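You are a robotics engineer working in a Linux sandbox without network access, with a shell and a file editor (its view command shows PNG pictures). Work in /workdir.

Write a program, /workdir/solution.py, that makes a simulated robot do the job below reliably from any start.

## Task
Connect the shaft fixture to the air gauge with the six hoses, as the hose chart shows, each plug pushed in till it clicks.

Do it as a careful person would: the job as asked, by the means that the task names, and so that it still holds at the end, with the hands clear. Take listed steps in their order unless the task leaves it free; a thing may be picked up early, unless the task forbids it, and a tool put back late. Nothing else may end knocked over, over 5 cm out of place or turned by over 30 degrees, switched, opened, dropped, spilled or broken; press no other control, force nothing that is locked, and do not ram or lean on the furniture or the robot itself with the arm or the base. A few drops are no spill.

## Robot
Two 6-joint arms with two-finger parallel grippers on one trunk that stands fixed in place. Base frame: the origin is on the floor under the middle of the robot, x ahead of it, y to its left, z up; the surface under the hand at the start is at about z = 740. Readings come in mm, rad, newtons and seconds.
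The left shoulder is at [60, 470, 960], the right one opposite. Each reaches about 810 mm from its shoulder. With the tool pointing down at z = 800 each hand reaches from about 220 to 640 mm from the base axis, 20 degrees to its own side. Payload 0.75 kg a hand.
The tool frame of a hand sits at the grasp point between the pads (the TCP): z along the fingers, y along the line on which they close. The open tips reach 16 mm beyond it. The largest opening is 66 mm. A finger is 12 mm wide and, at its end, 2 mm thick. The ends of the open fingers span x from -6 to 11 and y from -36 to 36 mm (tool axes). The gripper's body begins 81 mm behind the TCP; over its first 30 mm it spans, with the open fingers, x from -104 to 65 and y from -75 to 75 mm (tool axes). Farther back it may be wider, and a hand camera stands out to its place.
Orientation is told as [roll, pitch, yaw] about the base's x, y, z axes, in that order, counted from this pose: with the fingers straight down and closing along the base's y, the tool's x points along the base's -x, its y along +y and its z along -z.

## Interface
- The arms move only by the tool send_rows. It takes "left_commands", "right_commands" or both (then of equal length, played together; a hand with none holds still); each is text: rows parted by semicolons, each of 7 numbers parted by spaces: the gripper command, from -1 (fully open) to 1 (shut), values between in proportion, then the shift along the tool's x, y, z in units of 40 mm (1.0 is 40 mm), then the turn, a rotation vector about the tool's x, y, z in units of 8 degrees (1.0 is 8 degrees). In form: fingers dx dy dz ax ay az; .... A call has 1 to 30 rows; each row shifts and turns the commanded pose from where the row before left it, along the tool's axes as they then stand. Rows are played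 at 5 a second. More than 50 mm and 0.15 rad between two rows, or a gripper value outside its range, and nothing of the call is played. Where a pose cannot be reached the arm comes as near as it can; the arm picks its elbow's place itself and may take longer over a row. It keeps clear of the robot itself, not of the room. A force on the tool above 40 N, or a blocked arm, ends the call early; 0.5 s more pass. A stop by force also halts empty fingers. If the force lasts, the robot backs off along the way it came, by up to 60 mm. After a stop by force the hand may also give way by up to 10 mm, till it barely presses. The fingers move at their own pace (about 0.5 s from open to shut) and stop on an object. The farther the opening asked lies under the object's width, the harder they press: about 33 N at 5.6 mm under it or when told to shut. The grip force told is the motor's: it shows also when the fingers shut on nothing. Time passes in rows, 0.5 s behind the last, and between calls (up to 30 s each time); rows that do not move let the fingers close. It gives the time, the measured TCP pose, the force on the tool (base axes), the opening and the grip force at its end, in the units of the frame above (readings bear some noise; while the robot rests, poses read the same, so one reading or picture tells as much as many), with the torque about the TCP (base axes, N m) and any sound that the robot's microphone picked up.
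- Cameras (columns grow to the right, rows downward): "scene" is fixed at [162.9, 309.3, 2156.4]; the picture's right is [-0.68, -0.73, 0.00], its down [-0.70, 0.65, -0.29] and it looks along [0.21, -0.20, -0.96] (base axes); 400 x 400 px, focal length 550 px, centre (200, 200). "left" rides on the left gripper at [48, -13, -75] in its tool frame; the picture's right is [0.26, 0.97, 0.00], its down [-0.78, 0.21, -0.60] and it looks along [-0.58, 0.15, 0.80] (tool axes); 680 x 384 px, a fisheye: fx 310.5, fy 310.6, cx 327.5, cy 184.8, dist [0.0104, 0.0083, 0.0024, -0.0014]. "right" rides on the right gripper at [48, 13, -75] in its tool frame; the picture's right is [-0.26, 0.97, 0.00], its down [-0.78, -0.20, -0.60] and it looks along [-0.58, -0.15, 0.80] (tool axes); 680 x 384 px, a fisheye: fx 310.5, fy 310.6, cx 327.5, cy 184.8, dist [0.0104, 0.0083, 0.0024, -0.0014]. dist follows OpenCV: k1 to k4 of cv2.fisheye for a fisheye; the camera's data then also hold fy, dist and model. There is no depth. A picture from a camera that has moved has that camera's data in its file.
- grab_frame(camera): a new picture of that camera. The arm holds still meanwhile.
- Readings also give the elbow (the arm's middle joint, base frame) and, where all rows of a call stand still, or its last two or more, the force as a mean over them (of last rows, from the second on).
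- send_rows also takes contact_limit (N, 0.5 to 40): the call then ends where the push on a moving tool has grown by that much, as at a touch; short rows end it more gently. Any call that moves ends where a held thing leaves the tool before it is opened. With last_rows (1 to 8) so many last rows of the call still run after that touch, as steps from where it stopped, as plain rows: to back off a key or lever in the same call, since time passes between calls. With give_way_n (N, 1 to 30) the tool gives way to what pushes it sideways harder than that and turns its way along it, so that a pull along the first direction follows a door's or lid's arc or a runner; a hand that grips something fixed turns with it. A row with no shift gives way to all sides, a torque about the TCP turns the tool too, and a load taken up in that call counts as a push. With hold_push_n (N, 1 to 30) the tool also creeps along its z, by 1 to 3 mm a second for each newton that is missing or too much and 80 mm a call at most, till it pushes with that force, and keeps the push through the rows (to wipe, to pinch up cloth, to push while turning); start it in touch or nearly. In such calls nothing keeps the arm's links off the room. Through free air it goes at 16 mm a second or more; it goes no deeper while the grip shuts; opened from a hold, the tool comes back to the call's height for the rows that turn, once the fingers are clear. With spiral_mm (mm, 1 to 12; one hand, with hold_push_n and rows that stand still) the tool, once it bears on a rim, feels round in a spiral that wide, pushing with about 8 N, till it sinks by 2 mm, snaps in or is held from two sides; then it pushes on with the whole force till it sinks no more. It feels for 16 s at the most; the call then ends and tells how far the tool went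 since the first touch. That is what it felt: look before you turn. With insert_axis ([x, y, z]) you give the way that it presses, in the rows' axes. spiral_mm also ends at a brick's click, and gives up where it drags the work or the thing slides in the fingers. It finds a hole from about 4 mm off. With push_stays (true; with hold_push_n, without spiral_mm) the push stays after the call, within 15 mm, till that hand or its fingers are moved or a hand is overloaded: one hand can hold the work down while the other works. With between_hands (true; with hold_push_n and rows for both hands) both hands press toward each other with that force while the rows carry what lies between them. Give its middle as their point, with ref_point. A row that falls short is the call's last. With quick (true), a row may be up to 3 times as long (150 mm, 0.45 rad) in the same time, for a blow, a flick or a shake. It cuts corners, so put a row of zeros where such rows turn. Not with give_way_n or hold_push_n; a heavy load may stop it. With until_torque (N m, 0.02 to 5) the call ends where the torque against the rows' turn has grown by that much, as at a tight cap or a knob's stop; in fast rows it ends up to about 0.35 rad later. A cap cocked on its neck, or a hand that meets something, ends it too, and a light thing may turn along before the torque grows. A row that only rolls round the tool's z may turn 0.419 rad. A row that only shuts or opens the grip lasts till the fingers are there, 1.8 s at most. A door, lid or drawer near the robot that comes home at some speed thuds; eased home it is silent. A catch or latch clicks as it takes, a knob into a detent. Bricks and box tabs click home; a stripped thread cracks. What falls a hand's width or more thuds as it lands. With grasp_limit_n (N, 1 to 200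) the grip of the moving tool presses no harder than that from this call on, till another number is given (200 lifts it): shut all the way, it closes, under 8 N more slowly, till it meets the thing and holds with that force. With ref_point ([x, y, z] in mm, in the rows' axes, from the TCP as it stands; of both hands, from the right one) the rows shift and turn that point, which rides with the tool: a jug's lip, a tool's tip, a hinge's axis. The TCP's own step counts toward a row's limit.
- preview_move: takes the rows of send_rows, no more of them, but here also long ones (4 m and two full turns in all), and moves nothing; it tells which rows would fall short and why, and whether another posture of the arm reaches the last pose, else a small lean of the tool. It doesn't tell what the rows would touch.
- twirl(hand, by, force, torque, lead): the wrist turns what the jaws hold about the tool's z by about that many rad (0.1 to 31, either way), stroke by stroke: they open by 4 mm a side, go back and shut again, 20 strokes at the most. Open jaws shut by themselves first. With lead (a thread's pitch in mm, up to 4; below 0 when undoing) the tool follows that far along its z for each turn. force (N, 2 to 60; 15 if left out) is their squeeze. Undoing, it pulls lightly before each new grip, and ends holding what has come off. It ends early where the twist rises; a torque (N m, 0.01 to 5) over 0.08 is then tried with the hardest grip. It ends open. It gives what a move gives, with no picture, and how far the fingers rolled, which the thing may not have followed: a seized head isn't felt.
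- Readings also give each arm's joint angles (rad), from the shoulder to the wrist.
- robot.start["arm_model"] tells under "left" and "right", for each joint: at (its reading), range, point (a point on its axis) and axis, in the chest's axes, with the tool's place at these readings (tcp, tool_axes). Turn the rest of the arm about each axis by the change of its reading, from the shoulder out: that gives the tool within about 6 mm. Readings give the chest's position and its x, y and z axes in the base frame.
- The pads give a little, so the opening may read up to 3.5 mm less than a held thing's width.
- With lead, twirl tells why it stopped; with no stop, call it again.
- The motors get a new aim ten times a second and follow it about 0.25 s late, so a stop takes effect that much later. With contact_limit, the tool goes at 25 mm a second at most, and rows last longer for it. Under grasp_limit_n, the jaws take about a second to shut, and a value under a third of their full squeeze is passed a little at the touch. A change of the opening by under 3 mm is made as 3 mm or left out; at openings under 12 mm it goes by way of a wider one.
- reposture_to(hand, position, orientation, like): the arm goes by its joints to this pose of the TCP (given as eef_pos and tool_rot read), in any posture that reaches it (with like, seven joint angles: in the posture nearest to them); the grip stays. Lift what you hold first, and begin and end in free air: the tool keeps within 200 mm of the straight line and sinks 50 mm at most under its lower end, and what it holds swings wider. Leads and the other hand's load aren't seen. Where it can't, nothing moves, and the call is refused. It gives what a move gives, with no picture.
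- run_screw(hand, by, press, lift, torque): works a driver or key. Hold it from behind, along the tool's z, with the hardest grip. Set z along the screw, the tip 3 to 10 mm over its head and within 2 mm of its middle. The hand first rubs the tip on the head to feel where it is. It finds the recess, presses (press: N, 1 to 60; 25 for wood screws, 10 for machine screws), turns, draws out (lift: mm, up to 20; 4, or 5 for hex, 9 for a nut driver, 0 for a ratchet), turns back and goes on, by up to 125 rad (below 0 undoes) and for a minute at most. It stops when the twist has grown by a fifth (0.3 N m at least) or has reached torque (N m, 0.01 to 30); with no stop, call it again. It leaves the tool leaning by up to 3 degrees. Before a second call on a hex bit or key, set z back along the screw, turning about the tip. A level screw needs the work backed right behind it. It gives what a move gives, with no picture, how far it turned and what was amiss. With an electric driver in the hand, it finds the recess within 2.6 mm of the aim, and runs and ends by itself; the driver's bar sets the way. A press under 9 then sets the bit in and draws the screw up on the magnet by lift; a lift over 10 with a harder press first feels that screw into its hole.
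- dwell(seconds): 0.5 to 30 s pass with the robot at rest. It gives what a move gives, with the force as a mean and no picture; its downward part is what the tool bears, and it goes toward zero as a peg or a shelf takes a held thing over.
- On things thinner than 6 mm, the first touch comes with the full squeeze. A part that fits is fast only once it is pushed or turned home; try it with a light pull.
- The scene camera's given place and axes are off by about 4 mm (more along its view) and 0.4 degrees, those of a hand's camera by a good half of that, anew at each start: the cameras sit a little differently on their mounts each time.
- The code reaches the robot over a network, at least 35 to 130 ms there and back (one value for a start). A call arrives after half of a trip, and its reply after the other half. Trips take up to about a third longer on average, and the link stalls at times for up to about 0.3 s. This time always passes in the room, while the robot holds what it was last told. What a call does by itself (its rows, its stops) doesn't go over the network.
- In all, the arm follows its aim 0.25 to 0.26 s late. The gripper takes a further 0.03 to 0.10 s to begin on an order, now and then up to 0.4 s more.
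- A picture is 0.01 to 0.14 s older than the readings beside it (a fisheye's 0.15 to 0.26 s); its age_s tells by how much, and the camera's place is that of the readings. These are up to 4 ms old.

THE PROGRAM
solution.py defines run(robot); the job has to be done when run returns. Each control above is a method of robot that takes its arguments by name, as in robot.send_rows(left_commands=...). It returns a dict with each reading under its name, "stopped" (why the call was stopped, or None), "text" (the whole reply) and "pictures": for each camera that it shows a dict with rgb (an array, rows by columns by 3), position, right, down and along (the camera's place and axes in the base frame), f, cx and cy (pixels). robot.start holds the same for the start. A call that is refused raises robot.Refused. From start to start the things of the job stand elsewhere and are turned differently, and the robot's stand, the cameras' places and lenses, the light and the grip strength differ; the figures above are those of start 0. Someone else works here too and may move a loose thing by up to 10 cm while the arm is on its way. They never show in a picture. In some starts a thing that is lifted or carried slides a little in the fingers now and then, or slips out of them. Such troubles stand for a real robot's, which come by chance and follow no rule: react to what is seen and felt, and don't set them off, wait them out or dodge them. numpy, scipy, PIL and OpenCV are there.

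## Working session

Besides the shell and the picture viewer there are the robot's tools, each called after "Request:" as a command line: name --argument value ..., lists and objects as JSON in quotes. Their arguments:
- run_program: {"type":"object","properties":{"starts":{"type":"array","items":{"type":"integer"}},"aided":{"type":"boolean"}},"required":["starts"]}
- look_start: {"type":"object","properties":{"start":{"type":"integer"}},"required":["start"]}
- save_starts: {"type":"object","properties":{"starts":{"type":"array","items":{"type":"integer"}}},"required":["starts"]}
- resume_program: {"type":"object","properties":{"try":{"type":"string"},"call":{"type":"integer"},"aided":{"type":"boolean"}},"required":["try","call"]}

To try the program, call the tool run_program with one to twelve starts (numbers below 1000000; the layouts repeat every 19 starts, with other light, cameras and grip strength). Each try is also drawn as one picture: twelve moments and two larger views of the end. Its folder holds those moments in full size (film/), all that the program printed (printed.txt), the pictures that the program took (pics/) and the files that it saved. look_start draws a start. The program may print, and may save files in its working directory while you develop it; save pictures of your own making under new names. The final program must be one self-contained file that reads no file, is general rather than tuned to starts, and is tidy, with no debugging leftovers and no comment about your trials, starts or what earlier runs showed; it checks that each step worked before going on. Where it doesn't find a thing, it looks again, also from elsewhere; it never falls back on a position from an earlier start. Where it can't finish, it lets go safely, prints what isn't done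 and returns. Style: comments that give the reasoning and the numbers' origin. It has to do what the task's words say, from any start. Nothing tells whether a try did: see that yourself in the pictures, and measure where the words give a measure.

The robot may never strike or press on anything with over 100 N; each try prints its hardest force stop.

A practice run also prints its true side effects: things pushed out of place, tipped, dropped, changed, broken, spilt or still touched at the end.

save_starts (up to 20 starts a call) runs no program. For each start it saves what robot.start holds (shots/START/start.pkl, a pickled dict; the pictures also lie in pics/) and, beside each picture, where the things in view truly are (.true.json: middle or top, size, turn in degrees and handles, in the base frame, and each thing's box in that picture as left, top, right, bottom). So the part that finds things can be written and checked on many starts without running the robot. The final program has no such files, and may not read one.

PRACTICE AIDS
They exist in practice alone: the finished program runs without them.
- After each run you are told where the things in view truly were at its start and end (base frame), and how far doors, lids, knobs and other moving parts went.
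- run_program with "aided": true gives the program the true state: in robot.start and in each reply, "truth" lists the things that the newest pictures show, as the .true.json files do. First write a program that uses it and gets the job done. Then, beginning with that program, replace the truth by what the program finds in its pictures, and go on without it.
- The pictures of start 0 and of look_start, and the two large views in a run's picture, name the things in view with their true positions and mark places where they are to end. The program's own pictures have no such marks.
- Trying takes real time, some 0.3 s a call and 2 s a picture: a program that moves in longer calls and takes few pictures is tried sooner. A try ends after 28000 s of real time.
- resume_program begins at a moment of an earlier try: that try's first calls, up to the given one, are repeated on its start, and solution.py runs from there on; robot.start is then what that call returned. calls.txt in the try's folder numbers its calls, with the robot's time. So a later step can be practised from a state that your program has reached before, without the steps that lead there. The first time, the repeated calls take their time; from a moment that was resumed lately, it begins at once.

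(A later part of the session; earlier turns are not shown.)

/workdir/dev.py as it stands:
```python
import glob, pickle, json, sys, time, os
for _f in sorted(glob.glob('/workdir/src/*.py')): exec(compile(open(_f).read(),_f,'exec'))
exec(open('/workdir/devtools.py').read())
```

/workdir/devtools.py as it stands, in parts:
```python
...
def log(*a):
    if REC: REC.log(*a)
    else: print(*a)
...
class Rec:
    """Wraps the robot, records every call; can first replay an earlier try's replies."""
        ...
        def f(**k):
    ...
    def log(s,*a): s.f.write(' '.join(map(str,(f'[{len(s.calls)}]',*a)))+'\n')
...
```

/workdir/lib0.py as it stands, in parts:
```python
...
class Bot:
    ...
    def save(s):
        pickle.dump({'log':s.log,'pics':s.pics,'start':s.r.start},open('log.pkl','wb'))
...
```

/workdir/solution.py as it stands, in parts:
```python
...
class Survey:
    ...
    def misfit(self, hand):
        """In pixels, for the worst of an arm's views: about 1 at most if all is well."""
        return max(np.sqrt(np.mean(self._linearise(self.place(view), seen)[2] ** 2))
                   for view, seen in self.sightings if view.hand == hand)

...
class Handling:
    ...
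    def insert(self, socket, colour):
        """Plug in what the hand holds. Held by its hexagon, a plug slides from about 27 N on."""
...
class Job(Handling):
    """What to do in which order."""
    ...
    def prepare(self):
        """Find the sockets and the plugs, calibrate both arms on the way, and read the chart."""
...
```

```bash
cd /workdir && cat src/60_job.py && cat devtools.py && ls runs | tail -30
```

```text
# ==================================================================================================
# The job
# ==================================================================================================

def relay_place(side):
    """Where the arm of this side hands a plug over: both reach it, the taker with some to spare."""
    return np.array([425.0, -35.0 * side, BENCH_Z + PLUG_RADIUS])


def left_and_right(plugs):
    """A hose's ends as they lie when one looks along its plugs."""
    ahead = unit(plugs[0].R[:, 0] + plugs[1].R[:, 0] + [0.3, 0, 0])
    return sorted(plugs, key=lambda plug: np.cross(plug.p, ahead)[2])


class Job(Handling):
    """What to do in which order."""

    def __init__(self, robot):
        super().__init__(Rig(robot))
        self.chart = {}                                 # colour -> its socket on the fixture and on the gauge
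        self.depths = dict.fromkeys(SOCKETS, 10.0)      # how deep each plug was last seen in its socket

    def attempt(self, step, *arguments):
        """Do a step; after a setback, get the hand clear. Tells whether the step worked."""
        try:
            step(*arguments)
            return True
        except TROUBLES as trouble:
            print(f"Setback: {trouble}.")
            if isinstance(trouble, Rethink):
                return False
        try:
            self.recover()
        except TROUBLES as trouble:
            print(f"Setback while getting clear: {trouble}.")
        return False

    # ---- getting to know the bench

    def prepare(self):
        """Find the sockets and the plugs, calibrate both arms on the way, and read the chart."""
        for arm in self.arms:
            arm.set_aim(arm.solve(*parked(arm)))
        for sweep in SWEEPS:
            for arm in self.arms:
                self.attempt(self.explore, arm, sweep)
            self.takers = {socket: arms_for(self.arms, socket) for socket in SOCKETS}
            if all(self.takers.values()):
                break
        else:
            raise Setback("not all sockets were found within reach")
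        if not any(self.attempt(self.study_chart) for _ in range(2)):
            raise Setback("without the chart no hose can be connected")

    def explore(self, arm, sweep):
        self.use(arm)
        if arm.hand not in self.survey.anchors:
            anchor_camera(arm)
        survey_blocks(arm, sweep)
        if arm.blocks:
            for x, y in ((400, 330), (430, 200), (380, 40)):
                self.travel((np.array([x, arm.side * y, 980.0]), tool_axes(0.0)), rest=3)
                self.scan()

    def study_chart(self):
        self.use(self.rig.arms["left"])
        self.chart = read_chart(self.active)

    def empty(self, colour):
        return [socket for socket in self.chart[colour] if socket not in self.survey.filled]

    # ---- the order of the hoses

    def future_loop(self, colour):
        """Points along the V in which a hose will lie once both its ends are plugged in."""
        straight = 34.0     # so far a hose keeps the direction of its plug, whose boot ends 36 mm out
        a, b = (self.survey.socket(*socket) for socket in self.chart[colour])
        inward = self.survey.block("fixture")[1]
        a, b = a - 36 * inward, b - 36 * inward
        sag = np.sqrt(max(0.0, (HOSE_LENGTH / 2 - straight) ** 2 - np.linalg.norm(a - b) ** 2 / 4))
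        corners = np.array([a, a, (a + b) / 2, b, b]) - np.outer([0, straight, straight + sag, straight, 0], inward)
        return np.linspace(corners[:-1], corners[1:], 20).reshape(-1, 3)

    def needed_places(self, colour):
        """Where the fingers will have to go down for this hose."""
        plugs = self.known(colour, len(self.empty(colour)))
        places = [plug.p for plug in plugs]
        ends = zip(left_and_right(plugs) if len(plugs) == 2 else plugs, self.empty(colour))
        return places + [relay_place(np.sign(plug.p[1] - self.survey.socket(*socket)[1])) for plug, socket in ends
                         if not any(grasp_for_socket(arm, plug, socket) for arm in self.takers[socket])]

    def next_hose(self, colours):
        """The first of the order in which plugged hoses cover the least of what is still to be
        gripped; other things equal, the hoses that lie nearest to their sockets come first."""
        loops = {colour: self.future_loop(colour) for colour in colours}
        places = {colour: self.needed_places(colour) for colour in colours}

        def cover(place, colour):
            """The fingers can push a hose aside, but not its plugs, which also hide what is under them."""
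            plugs = np.array([self.survey.socket(*socket) - [25, 0, 0] for socket in self.chart[colour]])
            hose_gap, plug_gap = (np.linalg.norm((part - place)[:, :2], axis=1).min() for part in (loops[colour], plugs))
            return ramp(-hose_gap, -50, -15) + 2 * ramp(-plug_gap, -45, -20)

        far = {colour: max([abs(place[1] - loops[colour][:, 1].mean()) for place in places[colour]], default=1e3)
               for colour in colours}
        cost = {(first, later): sum(cover(place, first) for place in places[later])
                + 0.3 * ramp(far[first] - far[later], 0, 200)
                for first, later in itertools.permutations(colours, 2)}
        order = min(itertools.permutations(colours),
                    key=lambda order: sum(map(cost.get, itertools.combinations(order, 2))))
        log("note", "order", [c[:3] for c in order], round(sum(map(cost.get, itertools.combinations(order, 2))), 1))
        return order[0]

    # ---- one hose

    def next_end(self, colour, plugs):
        """Which plug goes into which socket next. The hoses are stiff and bent to a U, and curl
        up over their neighbours unless the left end goes to the left socket. One that lies wholly
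        beyond its sockets can't be dragged in that way, though, without burying its other end."""
        empty = self.empty(colour)
        if len(plugs) < 2:
            return plugs[0], min(empty, key=lambda socket: np.linalg.norm(self.survey.socket(*socket) - plugs[0].p))
        left, right = left_and_right(plugs)
        left_socket, right_socket = sorted(empty, key=lambda socket: -self.survey.socket(*socket)[1])
        left_y, right_y = self.survey.socket(*left_socket)[1], self.survey.socket(*right_socket)[1]
        if left.p[1] < right_y - 60:
            return left, right_socket
        one_arm = set(self.takers[left_socket]) & set(self.takers[right_socket])
        nearer = abs(right.p[1] - right_y) < abs(left.p[1] - left_y)
        if right.p[1] > left_y + 20 or (one_arm and nearer and left.p[1] > right_y + 10):
            return right, right_socket
        return left, left_socket

    def advance(self, colour, stuck):
        """Plug in one end of a hose, or else lay it where the arm for its socket can take it."""
        plugs = self.search(colour, len(self.empty(colour)))
        if not plugs:
            plugged = max(self.chart[colour], key=self.survey.filled.__contains__)
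            return self.tug(self.guess(colour, self.survey.socket(*plugged)[1]))
        plug, socket = self.next_end(colour, plugs)
        log("note", label(socket), plug.p[:2].round().astype(int).tolist(), round(np.degrees(plug.yaw)))
        if stuck:
            return self.tug(plug)
        for arm in self.takers[socket]:
            if grasp_for_socket(arm, plug, socket, slack=16):
                self.pick(arm, plug, lambda plug: grasp_for_socket(arm, plug, socket))
                return self.insert(socket, colour)
        others = [other.p for other in plugs if other is not plug]
        others += [self.survey.socket(*other) for other in self.chart[colour] if other in self.survey.filled]
        self.relay(plug, socket, others[0][1] if others else plug.p[1])

    def relay(self, plug, socket, tail_y):
        """Lay a plug where an arm for its socket can take it; its hose's other end lies at tail_y."""
        takers = self.takers[socket]
        givers = sorted(self.arms, key=lambda arm: (arm not in takers, -arm.side * plug.p[1]))
        giver = next((arm for arm in givers if any_grasp(arm, plug, slack=16)), None)
        if giver is None:
            return self.tug(plug)
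        wish = relay_place(giver.side)
        if giver in takers:
            wish[1] = giver.side * np.clip(giver.side * plug.p[1], 40, 350)
        self.use(giver)
        bench = self.look_at(wish + [0, 30 * giver.side, 0], height=240)
        hold = Hold.between(any_grasp(giver, plug), plug)

        def heading_at(p):
            """Once let go, a plug swings to point away from its hose's other end: by about
            13 degrees for each 100 mm between them, give or take 25."""
            return np.clip(0.0022 * (p[1] - tail_y), -0.7, 0.7)

        def risk(p, yaw):
            """That the plug settles where no taker reaches it."""
            settled = [Plug(p + [0, shift * giver.side, 0], plug_axes(yaw + swing), plug.colour)
                       for shift, swing in ((0, 0), (20, 0), (0, 0.4), (0, -0.4))]
            return 1.5 * sum(not any(arm.reaches(*grasp_pose(other, lean, 0), 18)
                                     for arm in takers for lean in (0.33, 0.5)) for other in settled)

        for p, yaw in bench.spots(wish, heading_at, risk):
            laid, lying = self.heading_to_put(giver, hold, p, yaw), Plug(p, plug_axes(yaw), plug.colour)
            if laid is not None and any(grasp_for_socket(arm, lying, socket, 20) for arm in takers):
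                self.pick(giver, plug, lambda plug: any_grasp(giver, plug))
                return self.put_down(p, laid, plug.colour)
        raise Setback(f"there is no place to hand over the {plug.colour} plug")

    def secure(self, socket):
        """Make sure of a plugged socket. A plug that hasn't clicked rests only 2 to 4 mm short,
        too little to be sure of in a picture; so it has to have clicked, and to be seen in place."""
        for attempt in range(4):
            depth = self.depth_in(socket)
            self.depths[socket] = depth or self.depths[socket]
            if depth == 0:
                self.haunts[self.survey.filled.pop(socket)] = self.survey.socket(*socket) - [70, 0, 0]
                self.clicked.discard(socket)
                raise Setback(f"socket {label(socket)} is empty")
            if socket in self.clicked and (depth is None or depth > Insertion.SEATED - 5.5 or attempt):
                return
            if attempt < 3:
                takers = self.takers[socket]
                self.seat(takers[attempt % len(takers)], socket, min(self.depths[socket], 10.5))
        raise Setback(f"the plug in socket {label(socket)} does not click")

    def has_popped(self):
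        return len(self.clicked) > self.rig.clicks - self.rig.pops

    def review(self):
        """Look at all plugged sockets, since later work may have pulled a plug out. If that
        leaves a pop unexplained, a plug has only left its catch: then they get another push,
        those first that stand out the most, till one clicks."""
        for socket in sorted(self.survey.filled):
            self.attempt(self.secure, socket)
        for socket in sorted(self.clicked, key=self.depths.get):
            if self.has_popped():
                self.attempt(self.seat, self.takers[socket][0], socket, min(self.depths[socket], 10.5))
        self.rig.pops = min(self.rig.pops, self.rig.clicks - len(self.clicked))

    def connect(self, colour):
        """Plug in both ends of a hose; after two setbacks in a row, shift the plug by its hose.
        It pays to keep at it: each further hose would cover this one."""
        setbacks = 0
        for _ in range(14):
            empty = self.empty(colour)
            if not empty:
                return
            log("=====", colour)
            checkpoint(self)
            setbacks = 0 if self.attempt(self.advance, colour, setbacks % 3 == 2) else setbacks + 1
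            for socket in empty:
                if socket in self.survey.filled:
                    self.attempt(self.secure, socket)
            if self.has_popped():
                self.review()

    def undone(self):
        return [socket for socket in SOCKETS if socket not in self.clicked]

    def work(self):
        """Hose after hose, with a few turns to spare for plugs that are pulled out again. One
        that fails waits for the next round."""
        for _ in range(3):
            failed = []
            for _ in range(len(self.chart) + 3):
                todo = [colour for colour in self.chart if self.empty(colour) and colour not in failed]
                if not todo:
                    break
                colour = self.next_hose(todo)
                self.connect(colour)
                if self.empty(colour):
                    failed.append(colour)
            log("=====", "check")
            checkpoint(self)
            self.review()
            if not self.undone():
                return

    def finish(self):
        """Leave the hands open and clear of the work, and say how the job stands."""
        if self.active is not None:
            any(self.attempt(self.park) for _ in range(3))
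        if self.undone():
            print("Not done: no plug has clicked into socket", ", ".join(map(label, self.undone())))
        else:
            print("Done: all twelve plugs have clicked in.")


def run(robot):
    job = Job(robot)
    try:
        job.prepare()
        job.work()
    except TROUBLES as trouble:
        print(f"Giving up: {trouble}.")
    job.finish()
import glob, pickle, json, sys, time, os, traceback
np.set_printoptions(precision=2,suppress=True,linewidth=200)
REC=None
def log(*a):
    if REC: REC.log(*a)
    else: print(*a)
def _strip(r):
    r=dict(r)
    if r.get('pictures'): r['pictures']={c:{k:v for k,v in d.items() if k!='rgb'} for c,d in r['pictures'].items()}
    return r
def _png(rgb): return cv2.imencode('.png',np.asarray(rgb)[...,:3],[cv2.IMWRITE_PNG_COMPRESSION,1])[1]
def rundir(run): return glob.glob(f'/workdir/runs/{run}*')[0]
class Rec:
    """Wraps the robot, records every call; can first replay an earlier try's replies."""
    def __init__(s,robot,replay=None,upto=10**9,out='out.txt'):
        global REC; REC=s
        s.r=robot; s.calls=[]; s.f=open(out,'w',buffering=1); s.views=[]; s.old=[]; s.files={}
        s.Refused=robot.Refused if robot else RuntimeError
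        if replay:
            D=record(replay); s.old=D['calls'][:upto]; s.start=D['start']; s.files=D['files']
        else: s.start=robot.start
    def __getattr__(s,n):
        def f(**k):
            i=len(s.calls)
            if i<len(s.old):
                n0,k0,r=s.old[i]
                if n0!=n: raise SystemExit(f'replay differs at {i+1}: {n0} {n}')
                if k0!=k and not getattr(s,'warned',0) is True: s.warned=True; s.log('REPLAY ARGS DIFFER')
                s.calls.append((n0,k0,r)); r=_strip(r)
                if n=='grab_frame': r['pictures'][k['camera']]['rgb']=cv2.imread(s.files[i])[...,::-1].copy()
                return r
            if s.r is None: raise SystemExit('end of replay')
            r=getattr(s.r,n)(**k); s.calls.append((n,k,_strip(r))); return r
        return f
    def log(s,*a): s.f.write(' '.join(map(str,(f'[{len(s.calls)}]',*a)))+'\n')
    def save(s,rig=None):
        pickle.dump({'start':s.start,'calls':s.calls,'files':{i:f for i,f in s.files.items() if i<len(s.old)},'views':[(i,{k:x for k,x in v.__dict__.items() if k not in('rgb','log_rgb')}) for i,v in s.views],'x':rig and rig.survey.x},open('rec.pkl','wb'))
def record(run):
    d=rundir(run); D=pickle.load(open(d+'/rec.pkl','rb'))
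    new=[i for i,c in enumerate(D['calls']) if c[0]=='grab_frame' and i not in D['files']]
    F=sorted(glob.glob(d+'/pics/*.png'),key=lambda f:int(os.path.basename(f).split('_')[0])); F=F[len(F)-len(new):]
    D['files'].update(zip(new,F)); return D
_look=Arm.look
def look(arm,*a):
    v=_look(arm,*a)
    if REC:
        if REC.views:
            i,old=REC.views[-1]; light=HandView.__new__(HandView); light.__dict__=old.__getstate__(); REC.views[-1]=(i,light)
        REC.views.append((len(REC.calls)-1,v))
    return v
Arm.look=look
def load(run):
    D=record(run); V={}
    S=Survey({h:Chain(D['start']['arm_model'][h],np.round(D['start']['chest position'])) for h in HANDS}); S.x=D['x']; S.known={'fixture','gauge'}
    for i,d in D['views']:
        v=HandView.__new__(HandView); v.__dict__=dict(d); v.rgb=cv2.imread(D['files'][i])[...,::-1].copy(); v.call=i+1; V[i+1]=v
    return S,V,D
def status(arm):
    p,R=arm.pose(); r=arm.rig.readings
    return f"{arm.hand[0]} t={r['clock']} p={p.round(1)} rpy={np.degrees(Rotation.from_matrix(R@TOOL_DOWN).as_euler('xyz')).round(1)} F={arm.reading('force')} w={arm.reading('width')} {r['stopped'] or ''} {r.get('heard') or ''}"
def draw(view,sets,box=None,s=4,gamma=0.7):
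    """sets: list of (pieces in world, colour)."""
    a=(255*(view.rgb/255.)**gamma).astype(np.uint8)[...,::-1]
    if box is None:
        c=view.project(sets[0][0].reshape(-1,3)); c=(c.max(0)+c.min(0))/2; box=(int(c[0]-55),int(c[1]-70),110,140)
    M=np.array([[s,0,-box[0]*s],[0,s,-box[1]*s]],float); a=cv2.warpAffine(a,M,(int(box[2]*s),int(box[3]*s)),flags=cv2.INTER_CUBIC)
    for P,col in sets:
        if col is None: continue
        for u in (view.project(P)-box[:2])*s: cv2.line(a,tuple((u[0]*16).astype(int).tolist()),tuple((u[1]*16).astype(int).tolist()),col,1,cv2.LINE_AA,4)
    return np.ascontiguousarray(a[::-1,::-1])
def trace(tag,arm,**k):
    r=arm.rig.readings; p,R=arm.pose()
    log(tag,arm.hand[0],f"t={r['clock']:.0f}",' '.join(f'{a}={np.round(b,2 if a in("q","strength") else 1) if not isinstance(b,str) else b}' for a,b in k.items()),f"F={arm.reading('force')} w={arm.reading('width')}",r.get('heard') or '')
def checkpoint(job,name=None):
    if REC is None or REC.r is None and name is None: return
    ov=job.__dict__.get('overview'); job.overview=None
    robot=job.rig.robot; job.rig.robot=None; rd=job.rig.readings; job.rig.readings=_strip(rd)
    try: pickle.dump(job,open(name or f'ck{len(REC.calls)}.pkl','wb'))
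    finally: job.rig.robot=robot; job.rig.readings=rd; job.overview=ov
def restore(robot,run,call):
    job=pickle.load(open(f'{rundir(run)}/ck{call}.pkl','rb')); job.rig.robot=robot; job.disturb(); return job
HandView.__getstate__=lambda v:{k:x for k,x in v.__dict__.items() if k not in('rgb','log_rgb')}

def _ray_of(self,pixels):
    xy=(np.asarray(pixels,float)-self.centre)/self.focal; r=np.linalg.norm(xy,axis=-1,keepdims=True)+1e-9; angle=np.arctan(r) if self.dist is None else r
    if self.dist is not None:
        for _ in range(6): angle=r/self._stretch(angle)
    return np.concatenate([xy/r*np.sin(angle),np.cos(angle)],axis=-1)
Camera.rays=lambda s,p:_ray_of(s,p)@s.R.T
041_start88
042_start88
043_start88
044_start76
045_start90
046_start105
047_start114
047_start126
047_start128
047_start145
047_start162
047_start76
047_start80
047_start81
047_start88
047_start90
047_start95
047_start98
048_start100
048_start133
048_start152
048_start164
048_start181
048_start183
048_start200
048_start84
048_start85
048_start87
048_start92
048_start94
```

```bash
cd /workdir && cat src/30_arm.py && cat show.py t78.py summ.py
```

```text
# ==================================================================================================
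# Moving an arm
# ==================================================================================================

def axes_of(rpy):
    return Rotation.from_euler("xyz", rpy).as_matrix() @ TOOL_DOWN


def poses_between(start, end, step):
    """Poses along a straight line, at most `step` mm and 0.11 rad apart; without the start. Turns
    are counted from pointing ahead: the shortest way round might lead past the wrist's limit."""
    a, b = (np.r_[p, rotvec(R @ TOOL_DOWN)] for p, R in (start, end))
    count = int(np.ceil(max(1, np.linalg.norm(b[:3] - a[:3]) / step, np.linalg.norm(b[3:] - a[3:]) / 0.11)))
    return [(x[:3], turn(x[3:]) @ TOOL_DOWN) for x in np.linspace(a, b, count + 1)[1:]]


def is_near(a, b, mm, degrees):
    return np.linalg.norm(a[0] - b[0]) < mm and np.linalg.norm(rotvec(a[1].T @ b[1])) < np.radians(degrees)


def wrist_is_bent(q, leeway=0.0):
    return q[4] > 0.27 - leeway and abs(q[3]) < 1.9 + leeway


def wrist_turns_back(q):
    """Whether the wrist gets from here to pointing ahead without passing its limit. Pointing
    ahead, its two rolls add up to the waist's angle."""
    return abs(q[3] + q[5] - q[0]) < 2.8


def clears_stand(p, R):
    """By preview_move, the stand keeps a low hand out to x = 250, and to 280 if it leans back over it."""
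    return p[0] > 256 + 70 * max(R[0, 2], 0) - max(p[2] - 800, 0) / 2


class Setback(Exception):
    """A step did not work; the job goes on with another attempt."""


class Rethink(Setback):
    """A closer look calls for another plan; nothing has been touched."""


TROUBLES = (Setback, ValueError, cv2.error)     # the last two: a picture left a fit with nothing to go on


class Arm:
    """One arm, moved in true coordinates.

    Each joint follows its aim like a spring with friction: it sags under the arm's weight and
    trails by a band of friction. Aims are set ahead by both, which are learnt on the way; to
    push, they are set further by the joint's share of the force over its stiffness.
    """
    # N m/rad, from how far each joint trailed while the tool pushed on a socket.
    STIFFNESS = np.array([70.0, 265.0, 227.0, 57.0, 180.0, 20.0])
    # Rad: how far each joint's aim lies from its reading over the bench, give or take 0.025.
    SAG = np.array([0.0, -20.0, -6.0, -2.0, 0.0, 0.0]) / 1000
    # In bands of friction, row by row; it dies down, so that each joint ends in its band's middle.
    SHAKE = np.zeros((11, 6))
    SHAKE[:, 0] = 1.3, 1.3, 1.3, -1.2, -1.2, -1.2, 1.1, 1.1, -1.0, -1.0, 0
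    SHAKE[:, 1] = SHAKE[:, 2] = 1.25, 1.25, -1.25, -1.25, 1.15, 1.15, -1.1, -1.1, 0.95, 0.95, 0

    def __init__(self, rig, hand):
        self.rig, self.hand = rig, hand
        self.side = 1 if hand == "left" else -1
        self.chain = rig.survey.chains[hand]
        self.aim = p, R = self.read_pose()
        self.opening = 66.0
        self.blocks = []        # those on which this arm is calibrated
        camera = Camera(rig.robot.start["pictures"][hand])
        self.mount = R.T @ (camera.p - p), R.T @ camera.R
        self.sag = self.SAG.copy()
        self.band = np.array([7.0, 13.0, 9.0, 1.5, 1.5, 2.5]) / 1000

    def reading(self, name):
        return self.rig.readings[f"{self.hand}_{name}"]

    def read_pose(self):
        return np.array(self.reading("eef_pos"), float), axes_of(self.reading("tool_rot"))

    @property
    def q(self):
        return np.array(self.reading("joint angles"))[JOINTS]

    def pose(self):
        """The tool's true position and axes."""
        p, R = self.read_pose()
        read_p, read_R, _, _ = self.chain.forward(self.q)
        true_p, true_R, _, _ = self.chain.forward(self.q + self.rig.survey.offsets(self.hand))
        change = true_R @ read_R.T
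        return true_p + change @ (p - read_p), change @ R

    def solve(self, p, R):
        """Joint readings at which the tool truly has this pose; None if out of reach."""
        q = self.chain.inverse(p, R)
        return None if q is None else q - self.rig.survey.offsets(self.hand)

    def fine_q(self):
        """The joint readings as worked out from the tool's pose, which is told more finely."""
        q = self.solve(*self.pose())
        return self.q if q is None else q

    def solve_bent(self, p, R):
        """As solve, but leaning the tool back as far as it takes to keep the wrist bent: a
        straight wrist would have to spin round."""
        axis = unit(np.cross(UP, p - self.chain.shoulder))
        for _ in range(30):
            q = self.solve(p, R)
            if q is None or wrist_is_bent(q, 0.02):
                break
            R = turn(0.02 * axis) @ R
        return q

    def reaches(self, p, R, slack=12.0):
        """In reach, with the wrist clear of its straight, singular position and of its limits,
        and the hand clear of the robot's stand."""
        if self.chain.stretch(p, R) < slack:
            return False
        q = self.solve(p, R)
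        low, high = self.chain.limits.T
        return wrist_is_bent(q) and bool(np.all((low + 0.15 < q) & (q < high - 0.15))) \
            and clears_stand(*self.chain.forward(q)[:2])

    def play(self, aims, rest):
        """Send the joints through these aims, then hold still for `rest` rows."""
        rows = []
        for q in aims:
            for p, R in poses_between(self.aim, self.chain.forward(q)[:2], 47):
                was_p, was_R = self.aim
                rows.append(np.r_[(p - was_p) @ was_R / 40, np.degrees(rotvec(was_R.T @ R)) / 8])
                self.aim = p, R
        self.send(rows + [np.zeros(6)] * rest)

    def send(self, rows):
        for first in range(0, len(rows), 30):
            text = ";".join(" ".join(f"{x:.5f}" for x in (1 - self.opening / 33, *row))
                            for row in rows[first:first + 30])
            try:
                stopped = self.rig.note(self.rig.robot.send_rows(**{f"{self.hand}_commands": text}))["stopped"]
            except self.rig.robot.Refused as refusal:
                stopped = f"refused, {refusal}"
            if stopped:
                # The aim is now where the arm was before it sagged, which isn't told.
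                self.set_aim(self.q)
                raise Setback(stopped)

    def move(self, *poses, step=35, rest=1, free=True):
        """Go in straight lines through true poses; `free` says that nothing is touched at the end.
        At speed, momentum takes the joints some way into their band of friction."""
        last = self.pose()
        q, way, aims = self.fine_q(), np.zeros(6), []
        for pose in poses:
            for p, R in poses_between(last, pose, step):
                ahead = self.solve_bent(p, R)
                if ahead is None:
                    raise Setback("out of reach")
                way = np.clip(way + (ahead - q) / 0.001, -1, 1)
                aims.append(ahead + self.sag + 0.65 * self.band * way)
                q = ahead
            last = pose
        self.play(aims, rest)
        if self.q[4] < 0 or abs(self.q[3] - q[3]) > 1.5:
            raise Setback("the wrist has flipped over")
        if self.trails():
            self.play([], 2)
        if self.trails():
            # Where a row falls short, the robot keeps the aim that it got to and doesn't tell;
            # all later rows would be off by as much.
            log("note", "RESYNC", (1000 * (q - self.q)).round().astype(int).tolist())
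            self.set_aim(q)
        if free:
            self._learn(q, 0 * way)

    def creep(self, pose, rows=3, free=True):
        """A short, slow step. A few of them in one direction end within about 1 mm."""
        q, goal = self.fine_q(), self.solve(*pose)
        if goal is None:
            raise Setback("out of reach")
        way = np.clip((goal - q) / 0.0007, -1, 1)
        self.play(np.linspace(q, goal, rows + 1)[1:] + self.sag + self.band * way, 1)
        if free:
            self._learn(goal, way)

    def trails(self):
        """Whether the tool is farther from its aim than sag and friction account for (18 mm at most)."""
        return not is_near(self.chain.forward(self.q + self.sag), self.aim, 20, 4)

    def relax(self):
        """Stop pulling on whatever holds the hand back."""
        if self.trails():
            self.set_aim(self.q)

    def _learn(self, goal, way):
        """Take over only part of a miss: the joints' aims carry some 1.5 mrad of noise."""
        if self.trails():
            return
        miss = np.clip(goal - self.fine_q(), -0.008, 0.008)
        self.sag = np.clip(self.sag + [0.4, 0.4, 0.4, 0.1, 0.1, 0.1] * miss, self.SAG - 0.025, self.SAG + 0.025)
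        self.band[:3] = np.clip(self.band + 0.12 * way * miss, 0.003, 0.022)[:3]

    def press(self, pose, at, force, shake=True):
        """Hold a pose while the point `at` pushes on what it touches. Shaking the big joints
        across their bands of friction lets the tool find its place, so that a plug can't wedge."""
        q = self.solve(*pose)
        if q is None:
            raise Setback("out of reach")
        _, _, points, axes = self.chain.forward(q + self.rig.survey.offsets(self.hand))
        aim = q + self.sag + np.cross(axes, at - points) @ force / 1000 / self.STIFFNESS
        self.play(aim + self.band * self.SHAKE if shake else [aim], 1)

    def back_off(self, distance):
        """Straight back along the fingers, in whatever posture the arm is."""
        self.send([np.r_[0, 0, -distance / 5 / 40, 0, 0, 0]] * 5 + [np.zeros(6)])
        self.aim = self.aim[0] - distance * self.aim[1][:, 2], self.aim[1]

    def set_aim(self, q):
        """Go by the joints; unlike rows, which only shift the aim, this sets it outright. If
        the arm can't get there, it stays where it is."""
        for _ in range(2):
            self.aim = p, R = self.chain.forward(q + self.sag)[:2]
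            with contextlib.suppress(self.rig.robot.Refused):
                if not self.rig.note(self.rig.robot.reposture_to(
                        hand=self.hand, position=p.tolist(), like=np.insert(q, 2, 0.0).tolist(),
                        orientation=Rotation.from_matrix(R @ TOOL_DOWN).as_euler("xyz").tolist()))["stopped"]:
                    return
            log("note", "REFUSED")
            q = self.q
        self.aim = self.chain.forward(q + self.sag)[:2]

    def grip(self, opening, rest=3):
        self.opening = opening
        self.play([], rest)

    def look(self):
        data = self.rig.robot.grab_frame(camera=self.hand)["pictures"][self.hand]
        return self.rig.survey.place(HandView(data, self.hand, self.q, self.reading("width"), self.mount))

    def facing(self, target, distance, R, through=(-8.0, 0.0, -10.0)):
        """The pose in which the camera sees `target` at this distance, past a point of the tool
        frame: by default the middle of the gap between the fingers."""
        eye = self.mount[0]
        return target - R @ (eye + distance * unit(through - eye)), R


class Rig:
    """The robot, with its latest readings."""

    def __init__(self, robot):
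        self.robot, self.readings = robot, robot.start
        chest = np.round(robot.start["chest position"])
        self.survey = Survey({hand: Chain(robot.start["arm_model"][hand], chest) for hand in HANDS})
        self.arms = {hand: Arm(self, hand) for hand in HANDS}
        self.clicks = self.pops = 0

    def note(self, reply):
        """A plug snaps as its catch takes it, and pops as it is pulled out again."""
        self.readings, heard = reply, str(reply.get("heard"))
        self.clicks += "snap" in heard or "click" in heard
        self.pops += "pop" in heard
        return reply
from dev import *
from mont import mont
def show(run,calls=None,last=6,cols=3,s=0.93,crop=None):
    S,V,D=load(run); ims=[]
    for c in calls or sorted(V)[-last:]:
        c=min(V,key=lambda k:abs(k-c)); v=V[c]; sets=[]
        if hasattr(v,'hold'): p,R=v.hold; sets.append((p+plug_edges(v,p,R)@R.T,(255,0,255)))
        a=draw(v,sets or [(None,None)],crop or (0,0,680,384),s,0.8); cv2.putText(a,str(c),(3,16),0,.6,(0,255,0),2); ims.append(a)
    mont(ims,'v/a.png',cols,1,flip=False)
if __name__=='__main__':
    show(sys.argv[1],[int(a) for a in sys.argv[2:]] or None)
from dev import *
from mont import mont
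ims=[]
for run,c in [a.split(':') for a in sys.argv[1:]]:
    D=record(run); views=dict(D['views']); i=min(views,key=lambda k:abs(k+1-int(c)))
    v=HandView.__new__(HandView); v.__dict__=dict(views[i]); v.rgb=cv2.imread(D['files'][i])[...,::-1].copy(); sets=[]
    if hasattr(v,'hold'): p,R=v.hold; sets.append((p+plug_edges(v,p,R)@R.T,(255,0,255)))
    a=draw(v,sets or [(None,None)],(0,0,680,384),0.93,0.8); cv2.putText(a,f'{run[4:]} {i+1}',(3,16),0,.6,(0,255,0),2); ims.append(a)
mont(ims,'v/a.png',3,1,flip=False)
import sys,re,glob
for d in sorted(glob.glob(f'/workdir/runs/{sys.argv[1]}*')):
    print(d.split('/')[-1]); line=''
    for l in open(d+'/out.txt'):
        m=re.match(r'\[(\d+)\] (\S+)(.*)',l)
        if not m: print('   ',l.rstrip()[:200]); continue
        c,k,r=m.groups()
        if k=='=====': print(line); line=f' [{c}]{r}:'
        elif k.upper().startswith(('SETBACK','GIVING','NOT')) and k!='note': line+=' !'+r[:70]
        elif k=='shut': line+=' '+r[1]+'G'+re.search(r'w=(\S+)',r)[1]
        elif k=='put': line+=' put'
        elif k=='poked': line+=' p'
        elif k=='push' and 'snap' in r: line+=' snap@'+re.search(r'F=(\d+)',r)[1]+' d='+re.search(r'tip=\[\s*(\S+)',r)[1]
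        elif k in('done','NOCLICK'): line+=' '+k
        elif k in ('note',): line+=' {'+r.strip()[:90]+'}'
    print(line)
```

```bash
cd /workdir && ls runs/048_start87 runs/048_start87/pics runs/048_start92/pics 2>&1 | head -30; head -60 runs/048_start87/out.txt; echo; head -50 runs/048_start92/out.txt
```

```text
ls: cannot access 'runs/048_start87/pics': No such file or directory
ls: cannot access 'runs/048_start92/pics': No such file or directory
runs/048_start87:
calls.txt
film.png
out.txt
printed.txt
rec.pkl
solution.py
[10] calib None 0
[12] calib [  2. -21.  -6.] 1
[12] calib [ 0. -0.  0.] 2
[14] calib [ 0. -0.  0.] 3
[16] calib [ 0. -0.  0.] 4
[18] calib [ 0. -0.  0.] 5
[20] calib [ 0. -0.  0.] 6
[20] note calibrated left fixture 6 0.4
[24] scan [('bla', 490, -48, 8, 0.91), ('yel', 435, 183, -14, 0.89), ('yel', 451, 234, -14, 0.88), ('red', 428, 78, 36, 0.81)]
[26] scan [('bla', 506, -103, 12, 0.95), ('bla', 491, -46, 17, 0.91), ('yel', 439, 179, -15, 0.9), ('yel', 451, 234, -14, 0.9)]
[28] scan [('blu', 409, -118, 31, 0.95), ('whi', 483, -289, 19, 0.91), ('red', 430, 78, 29, 0.9), ('blu', 438, -166, 32, 0.89), ('whi', 466, -236, 24, 0.86), ('yel', 439, 180, -15, 0.83), ('red', 400, 126, 33, 0.8), ('yel', 451, 233, -20, 0.78)]
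[37] calib None 0
[39] calib [-1.  6. 10.] 1
[39] calib None 1
[41] calib [-1.  4.  3.] 2
[41] calib None 2
[43] calib [  6. -31.   0.] 3
[43] calib None 3
[45] calib [ 0. -1.  0.] 4
[45] calib [ 0. -0.  0.] 5
[47] calib [ 0. -0.  0.] 6
[47] note calibrated right gauge 6 33.8
[47] Setback: the right camera's views of the gauge do not agree.
[58] scan [('bla', 490, -46, 14, 0.91), ('yel', 437, 180, -11, 0.89), ('yel', 451, 234, -12, 0.89), ('red', 428, 79, 34, 0.82), ('yel', 517, -82, -70, 0.74)]
[60] scan [('bla', 506, -102, 12, 0.96), ('bla', 491, -47, 12, 0.93), ('yel', 438, 179, -15, 0.92), ('yel', 451, 234, -15, 0.88)]
[62] scan [('blu', 409, -118, 32, 0.96), ('red', 430, 78, 29, 0.91), ('whi', 484, -288, 20, 0.9), ('blu', 438, -166, 30, 0.89), ('whi', 464, -231, 20, 0.88), ('red', 401, 125, 31, 0.87), ('yel', 439, 179, -16, 0.84), ('yel', 451, 234, -9, 0.76)]
[71] calib None 0
[73] calib [-1.  5.  9.] 1
[73] calib None 1
[75] calib [-0.  3.  2.] 2
[75] calib None 2
[77] calib [  5. -32.   0.] 3
[77] calib None 3
[79] calib [ 0. -1.  0.] 4
[79] calib [ 0. -0.  0.] 5
[81] calib [ 0. -0.  0.] 6
[81] note calibrated right gauge 6 34.8
[81] Setback: the right camera's views of the gauge do not agree.
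[94] scan [('bla', 490, -47, 9, 0.92), ('yel', 438, 180, -12, 0.89), ('red', 428, 79, 34, 0.84), ('yel', 451, 233, -13, 0.81)]
[96] scan [('bla', 506, -102, 12, 0.94), ('bla', 491, -47, 14, 0.92), ('yel', 438, 179, -16, 0.92), ('yel', 451, 234, -14, 0.88)]
[98] scan [('blu', 409, -118, 31, 0.94), ('whi', 483, -289, 20, 0.91), ('red', 430, 78, 29, 0.9), ('blu', 438, -166, 31, 0.89), ('whi', 465, -236, 21, 0.87), ('yel', 439, 179, -15, 0.83), ('red', 400, 126, 33, 0.8), ('yel', 451, 234, -15, 0.78), ('whi', 452, -234, 24, 0.75)]
[105] calib None 0
[107] calib [-1.  5. 10.] 1
[107] calib None 1
[109] calib [-1.  4.  3.] 2
[109] calib None 2
[111] calib [  5. -31.   0.] 3
[111] calib None 3
[113] calib [ 0. -1.  0.] 4
[113] calib [ 0. -0.  0.] 5
[115] calib [ 0. -0.  0.] 6
[115] note calibrated right gauge 6 34.9
[115] Setback: the right camera's views of the gauge do not agree.
[117] Giving up: not all sockets were found within reach.
[118] Not done: no plug has clicked into socket A, B, C, D, E, F, 1, 2, 3, 4, 5, 6

[12] calib [ 0.  4. -0.] 1
[14] calib [-0. -0.  0.] 2
[16] calib [-0. -0.  0.] 3
[18] calib [-0. -0.  0.] 4
[20] calib [-0. -0.  0.] 5
[22] calib [-0. -0.  0.] 6
[22] note calibrated left fixture 6 0.3
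[24] scan [('yel', 477, 156, 8, 0.88), ('yel', 467, 212, 12, 0.84)]
[26] scan [('yel', 467, 211, 8, 0.88), ('yel', 477, 155, 8, 0.85)]
[28] scan [('bla', 400, -27, -28, 0.97), ('whi', 424, -321, -11, 0.92), ('red', 402, 60, 12, 0.92), ('yel', 478, 155, 11, 0.9), ('whi', 433, -264, -3, 0.9), ('red', 388, 114, 9, 0.88)]
[37] calib None 0
[39] calib [-0. -3. -5.] 1
[39] calib [-0. -3. -8.] 2
[41] calib [-0. -0.  0.] 3
[43] calib [ 6. 34.  4.] 4
[45] calib [-0. -0.  0.] 5
[45] note calibrated right gauge 5 36.4
[45] Setback: the right camera's views of the gauge do not agree.
[56] scan [('yel', 467, 212, 12, 0.84), ('yel', 477, 156, 5, 0.81)]
[58] scan [('yel', 467, 210, 9, 0.89), ('yel', 477, 155, 8, 0.85)]
[60] scan [('bla', 400, -27, -28, 0.98), ('red', 402, 60, 12, 0.92), ('yel', 477, 154, 11, 0.91), ('whi', 424, -322, -9, 0.91), ('whi', 433, -263, -6, 0.9), ('red', 388, 115, 10, 0.89)]
[67] calib [ 0. -0.  0.] 1
[69] calib [ 0. -0.  0.] 2
[71] calib [ 0. -0.  0.] 3
[73] calib [ 0. -0.  0.] 4
[75] calib [ 0. -0.  0.] 5
[75] note calibrated right fixture 5 0.2
[83] calib [ 0. -0.  0.] 1
[85] calib [ 0. -0.  0.] 2
[85] note calibrated right gauge 2 0.6
[89] scan [('gre', 422, -428, 1, 0.87), ('whi', 448, -259, -5, 0.87), ('gre', 430, -374, 3, 0.83), ('whi', 441, -316, -10, 0.8)]
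[91] scan [('whi', 442, -316, -8, 0.88), ('whi', 450, -258, -5, 0.84), ('gre', 423, -429, -3, 0.83), ('gre', 430, -375, -2, 0.83), ('yel', 485, 160, 6, 0.82)]
[93] scan [('bla', 388, -71, -30, 0.93), ('bla', 411, -21, -29, 0.86), ('red', 411, 65, 14, 0.85), ('blu', 366, -193, -31, 0.84), ('blu', 395, -147, -34, 0.84), ('yel', 473, 216, 11, 0.84), ('whi', 449, -258, -9, 0.83), ('whi', 441, -316, -7, 0.82), ('gre', 430, -377, -3, 0.82), ('red', 396, 119, 11, 0.8), ('yel', 483, 161, 12, 0.76), ('gre', 423, -432, -5, 0.73)]
[96] note chart [0, 1, 2, 3, 4, 5] [1, 0, 3, 2, 5, 4] 0.0 0.91 5
[98] note chart [0, 1, 2, 3, 4, 5] [1, 0, 3, 2, 5, 4] 1.48 1.7 5
[98] note order ['blu', 'whi', 'bla', 'red', 'yel', 'gre'] 4.0
[98] ===== blue
[98] note B [395, -147] -34
[101] scan [('bla', 388, -71, -29, 0.88), ('blu', 395, -146, -31, 0.87), ('red', 396, 119, 10, 0.87), ('bla', 412, -21, -30, 0.84), ('blu', 365, -193, -31, 0.84), ('whi', 441, -316, -9, 0.81), ('red', 411, 66, 13, 0.8), ('yel', 474, 217, 11, 0.76), ('gre', 431, -377, -2, 0.75), ('whi', 451, -258, -1, 0.74), ('gre', 422, -433, -5, 0.71)]
[103] scan [('blu', 365, -194, -33, 0.89), ('blu', 395, -146, -32, 0.84)]
[103] grasp [ 394.8 -146.4  747. ] -32 0 0.84
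[107] above r t=160 err=[-0.3 -0.5 -0.5] crowded=0 F=[0.2, 1.6, 1.8] w=2.7 
[109] down r t=163 err=[0.7 1.9 0.8] F=[-4.7, -3.6, 5.5] w=25.0 
[110] shut r t=165 err=[1.4 2.3 0.8] F=[-3.7, -2.3, 4.0] w=14.6 
[111] drag r t=166 err=[-0.6  0.5 -2.4] F=[3.4, 4.1, -3.2] w=14.6 
[113] put r t=172 err=[-2.5 -0.3 -0.7] at=[425.  35. 747.] yaw=28.8 F=[-7.0, -8.7, 4.1] w=14.6 
[117] scan [('blu', 423, 35, 28, 0.89), ('bla', 411, -21, -30, 0.88), ('red', 409, 71, 18, 0.84), ('red', 395, 120, 11, 0.75)]
[117] ===== blue
[119] scan [('whi', 441, -316, -9, 0.9), ('red', 396, 118, 15, 0.86), ('whi', 449, -258, -4, 0.85), ('blu', 366, -195, -38, 0.84), ('blu', 420, 30, 30, 0.83), ('red', 408, 69, 16, 0.82), ('bla', 388, -71, -28, 0.82)]
[119] note B [420, 30] 30
```

```bash
cd /workdir && cat > prep.py <<'EOF'
import sys; sys.path.insert(0,'/workdir')
import dev
def run(robot):
    robot=dev.Rec(robot); dev.print=dev.log
    job=dev.Job(robot)
    try:
        job.prepare()
        dev.log('chart',job.chart)
        print('ok',[round(job.survey.misfit(h),1) for h in dev.HANDS],len(robot.calls))
    except Exception as e: robot.f.write(dev.traceback.format_exc()); print('FAIL',e)
    finally: robot.save(job.rig)
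EOF
cp prep.py solution.py
```

```text
(no output)
```

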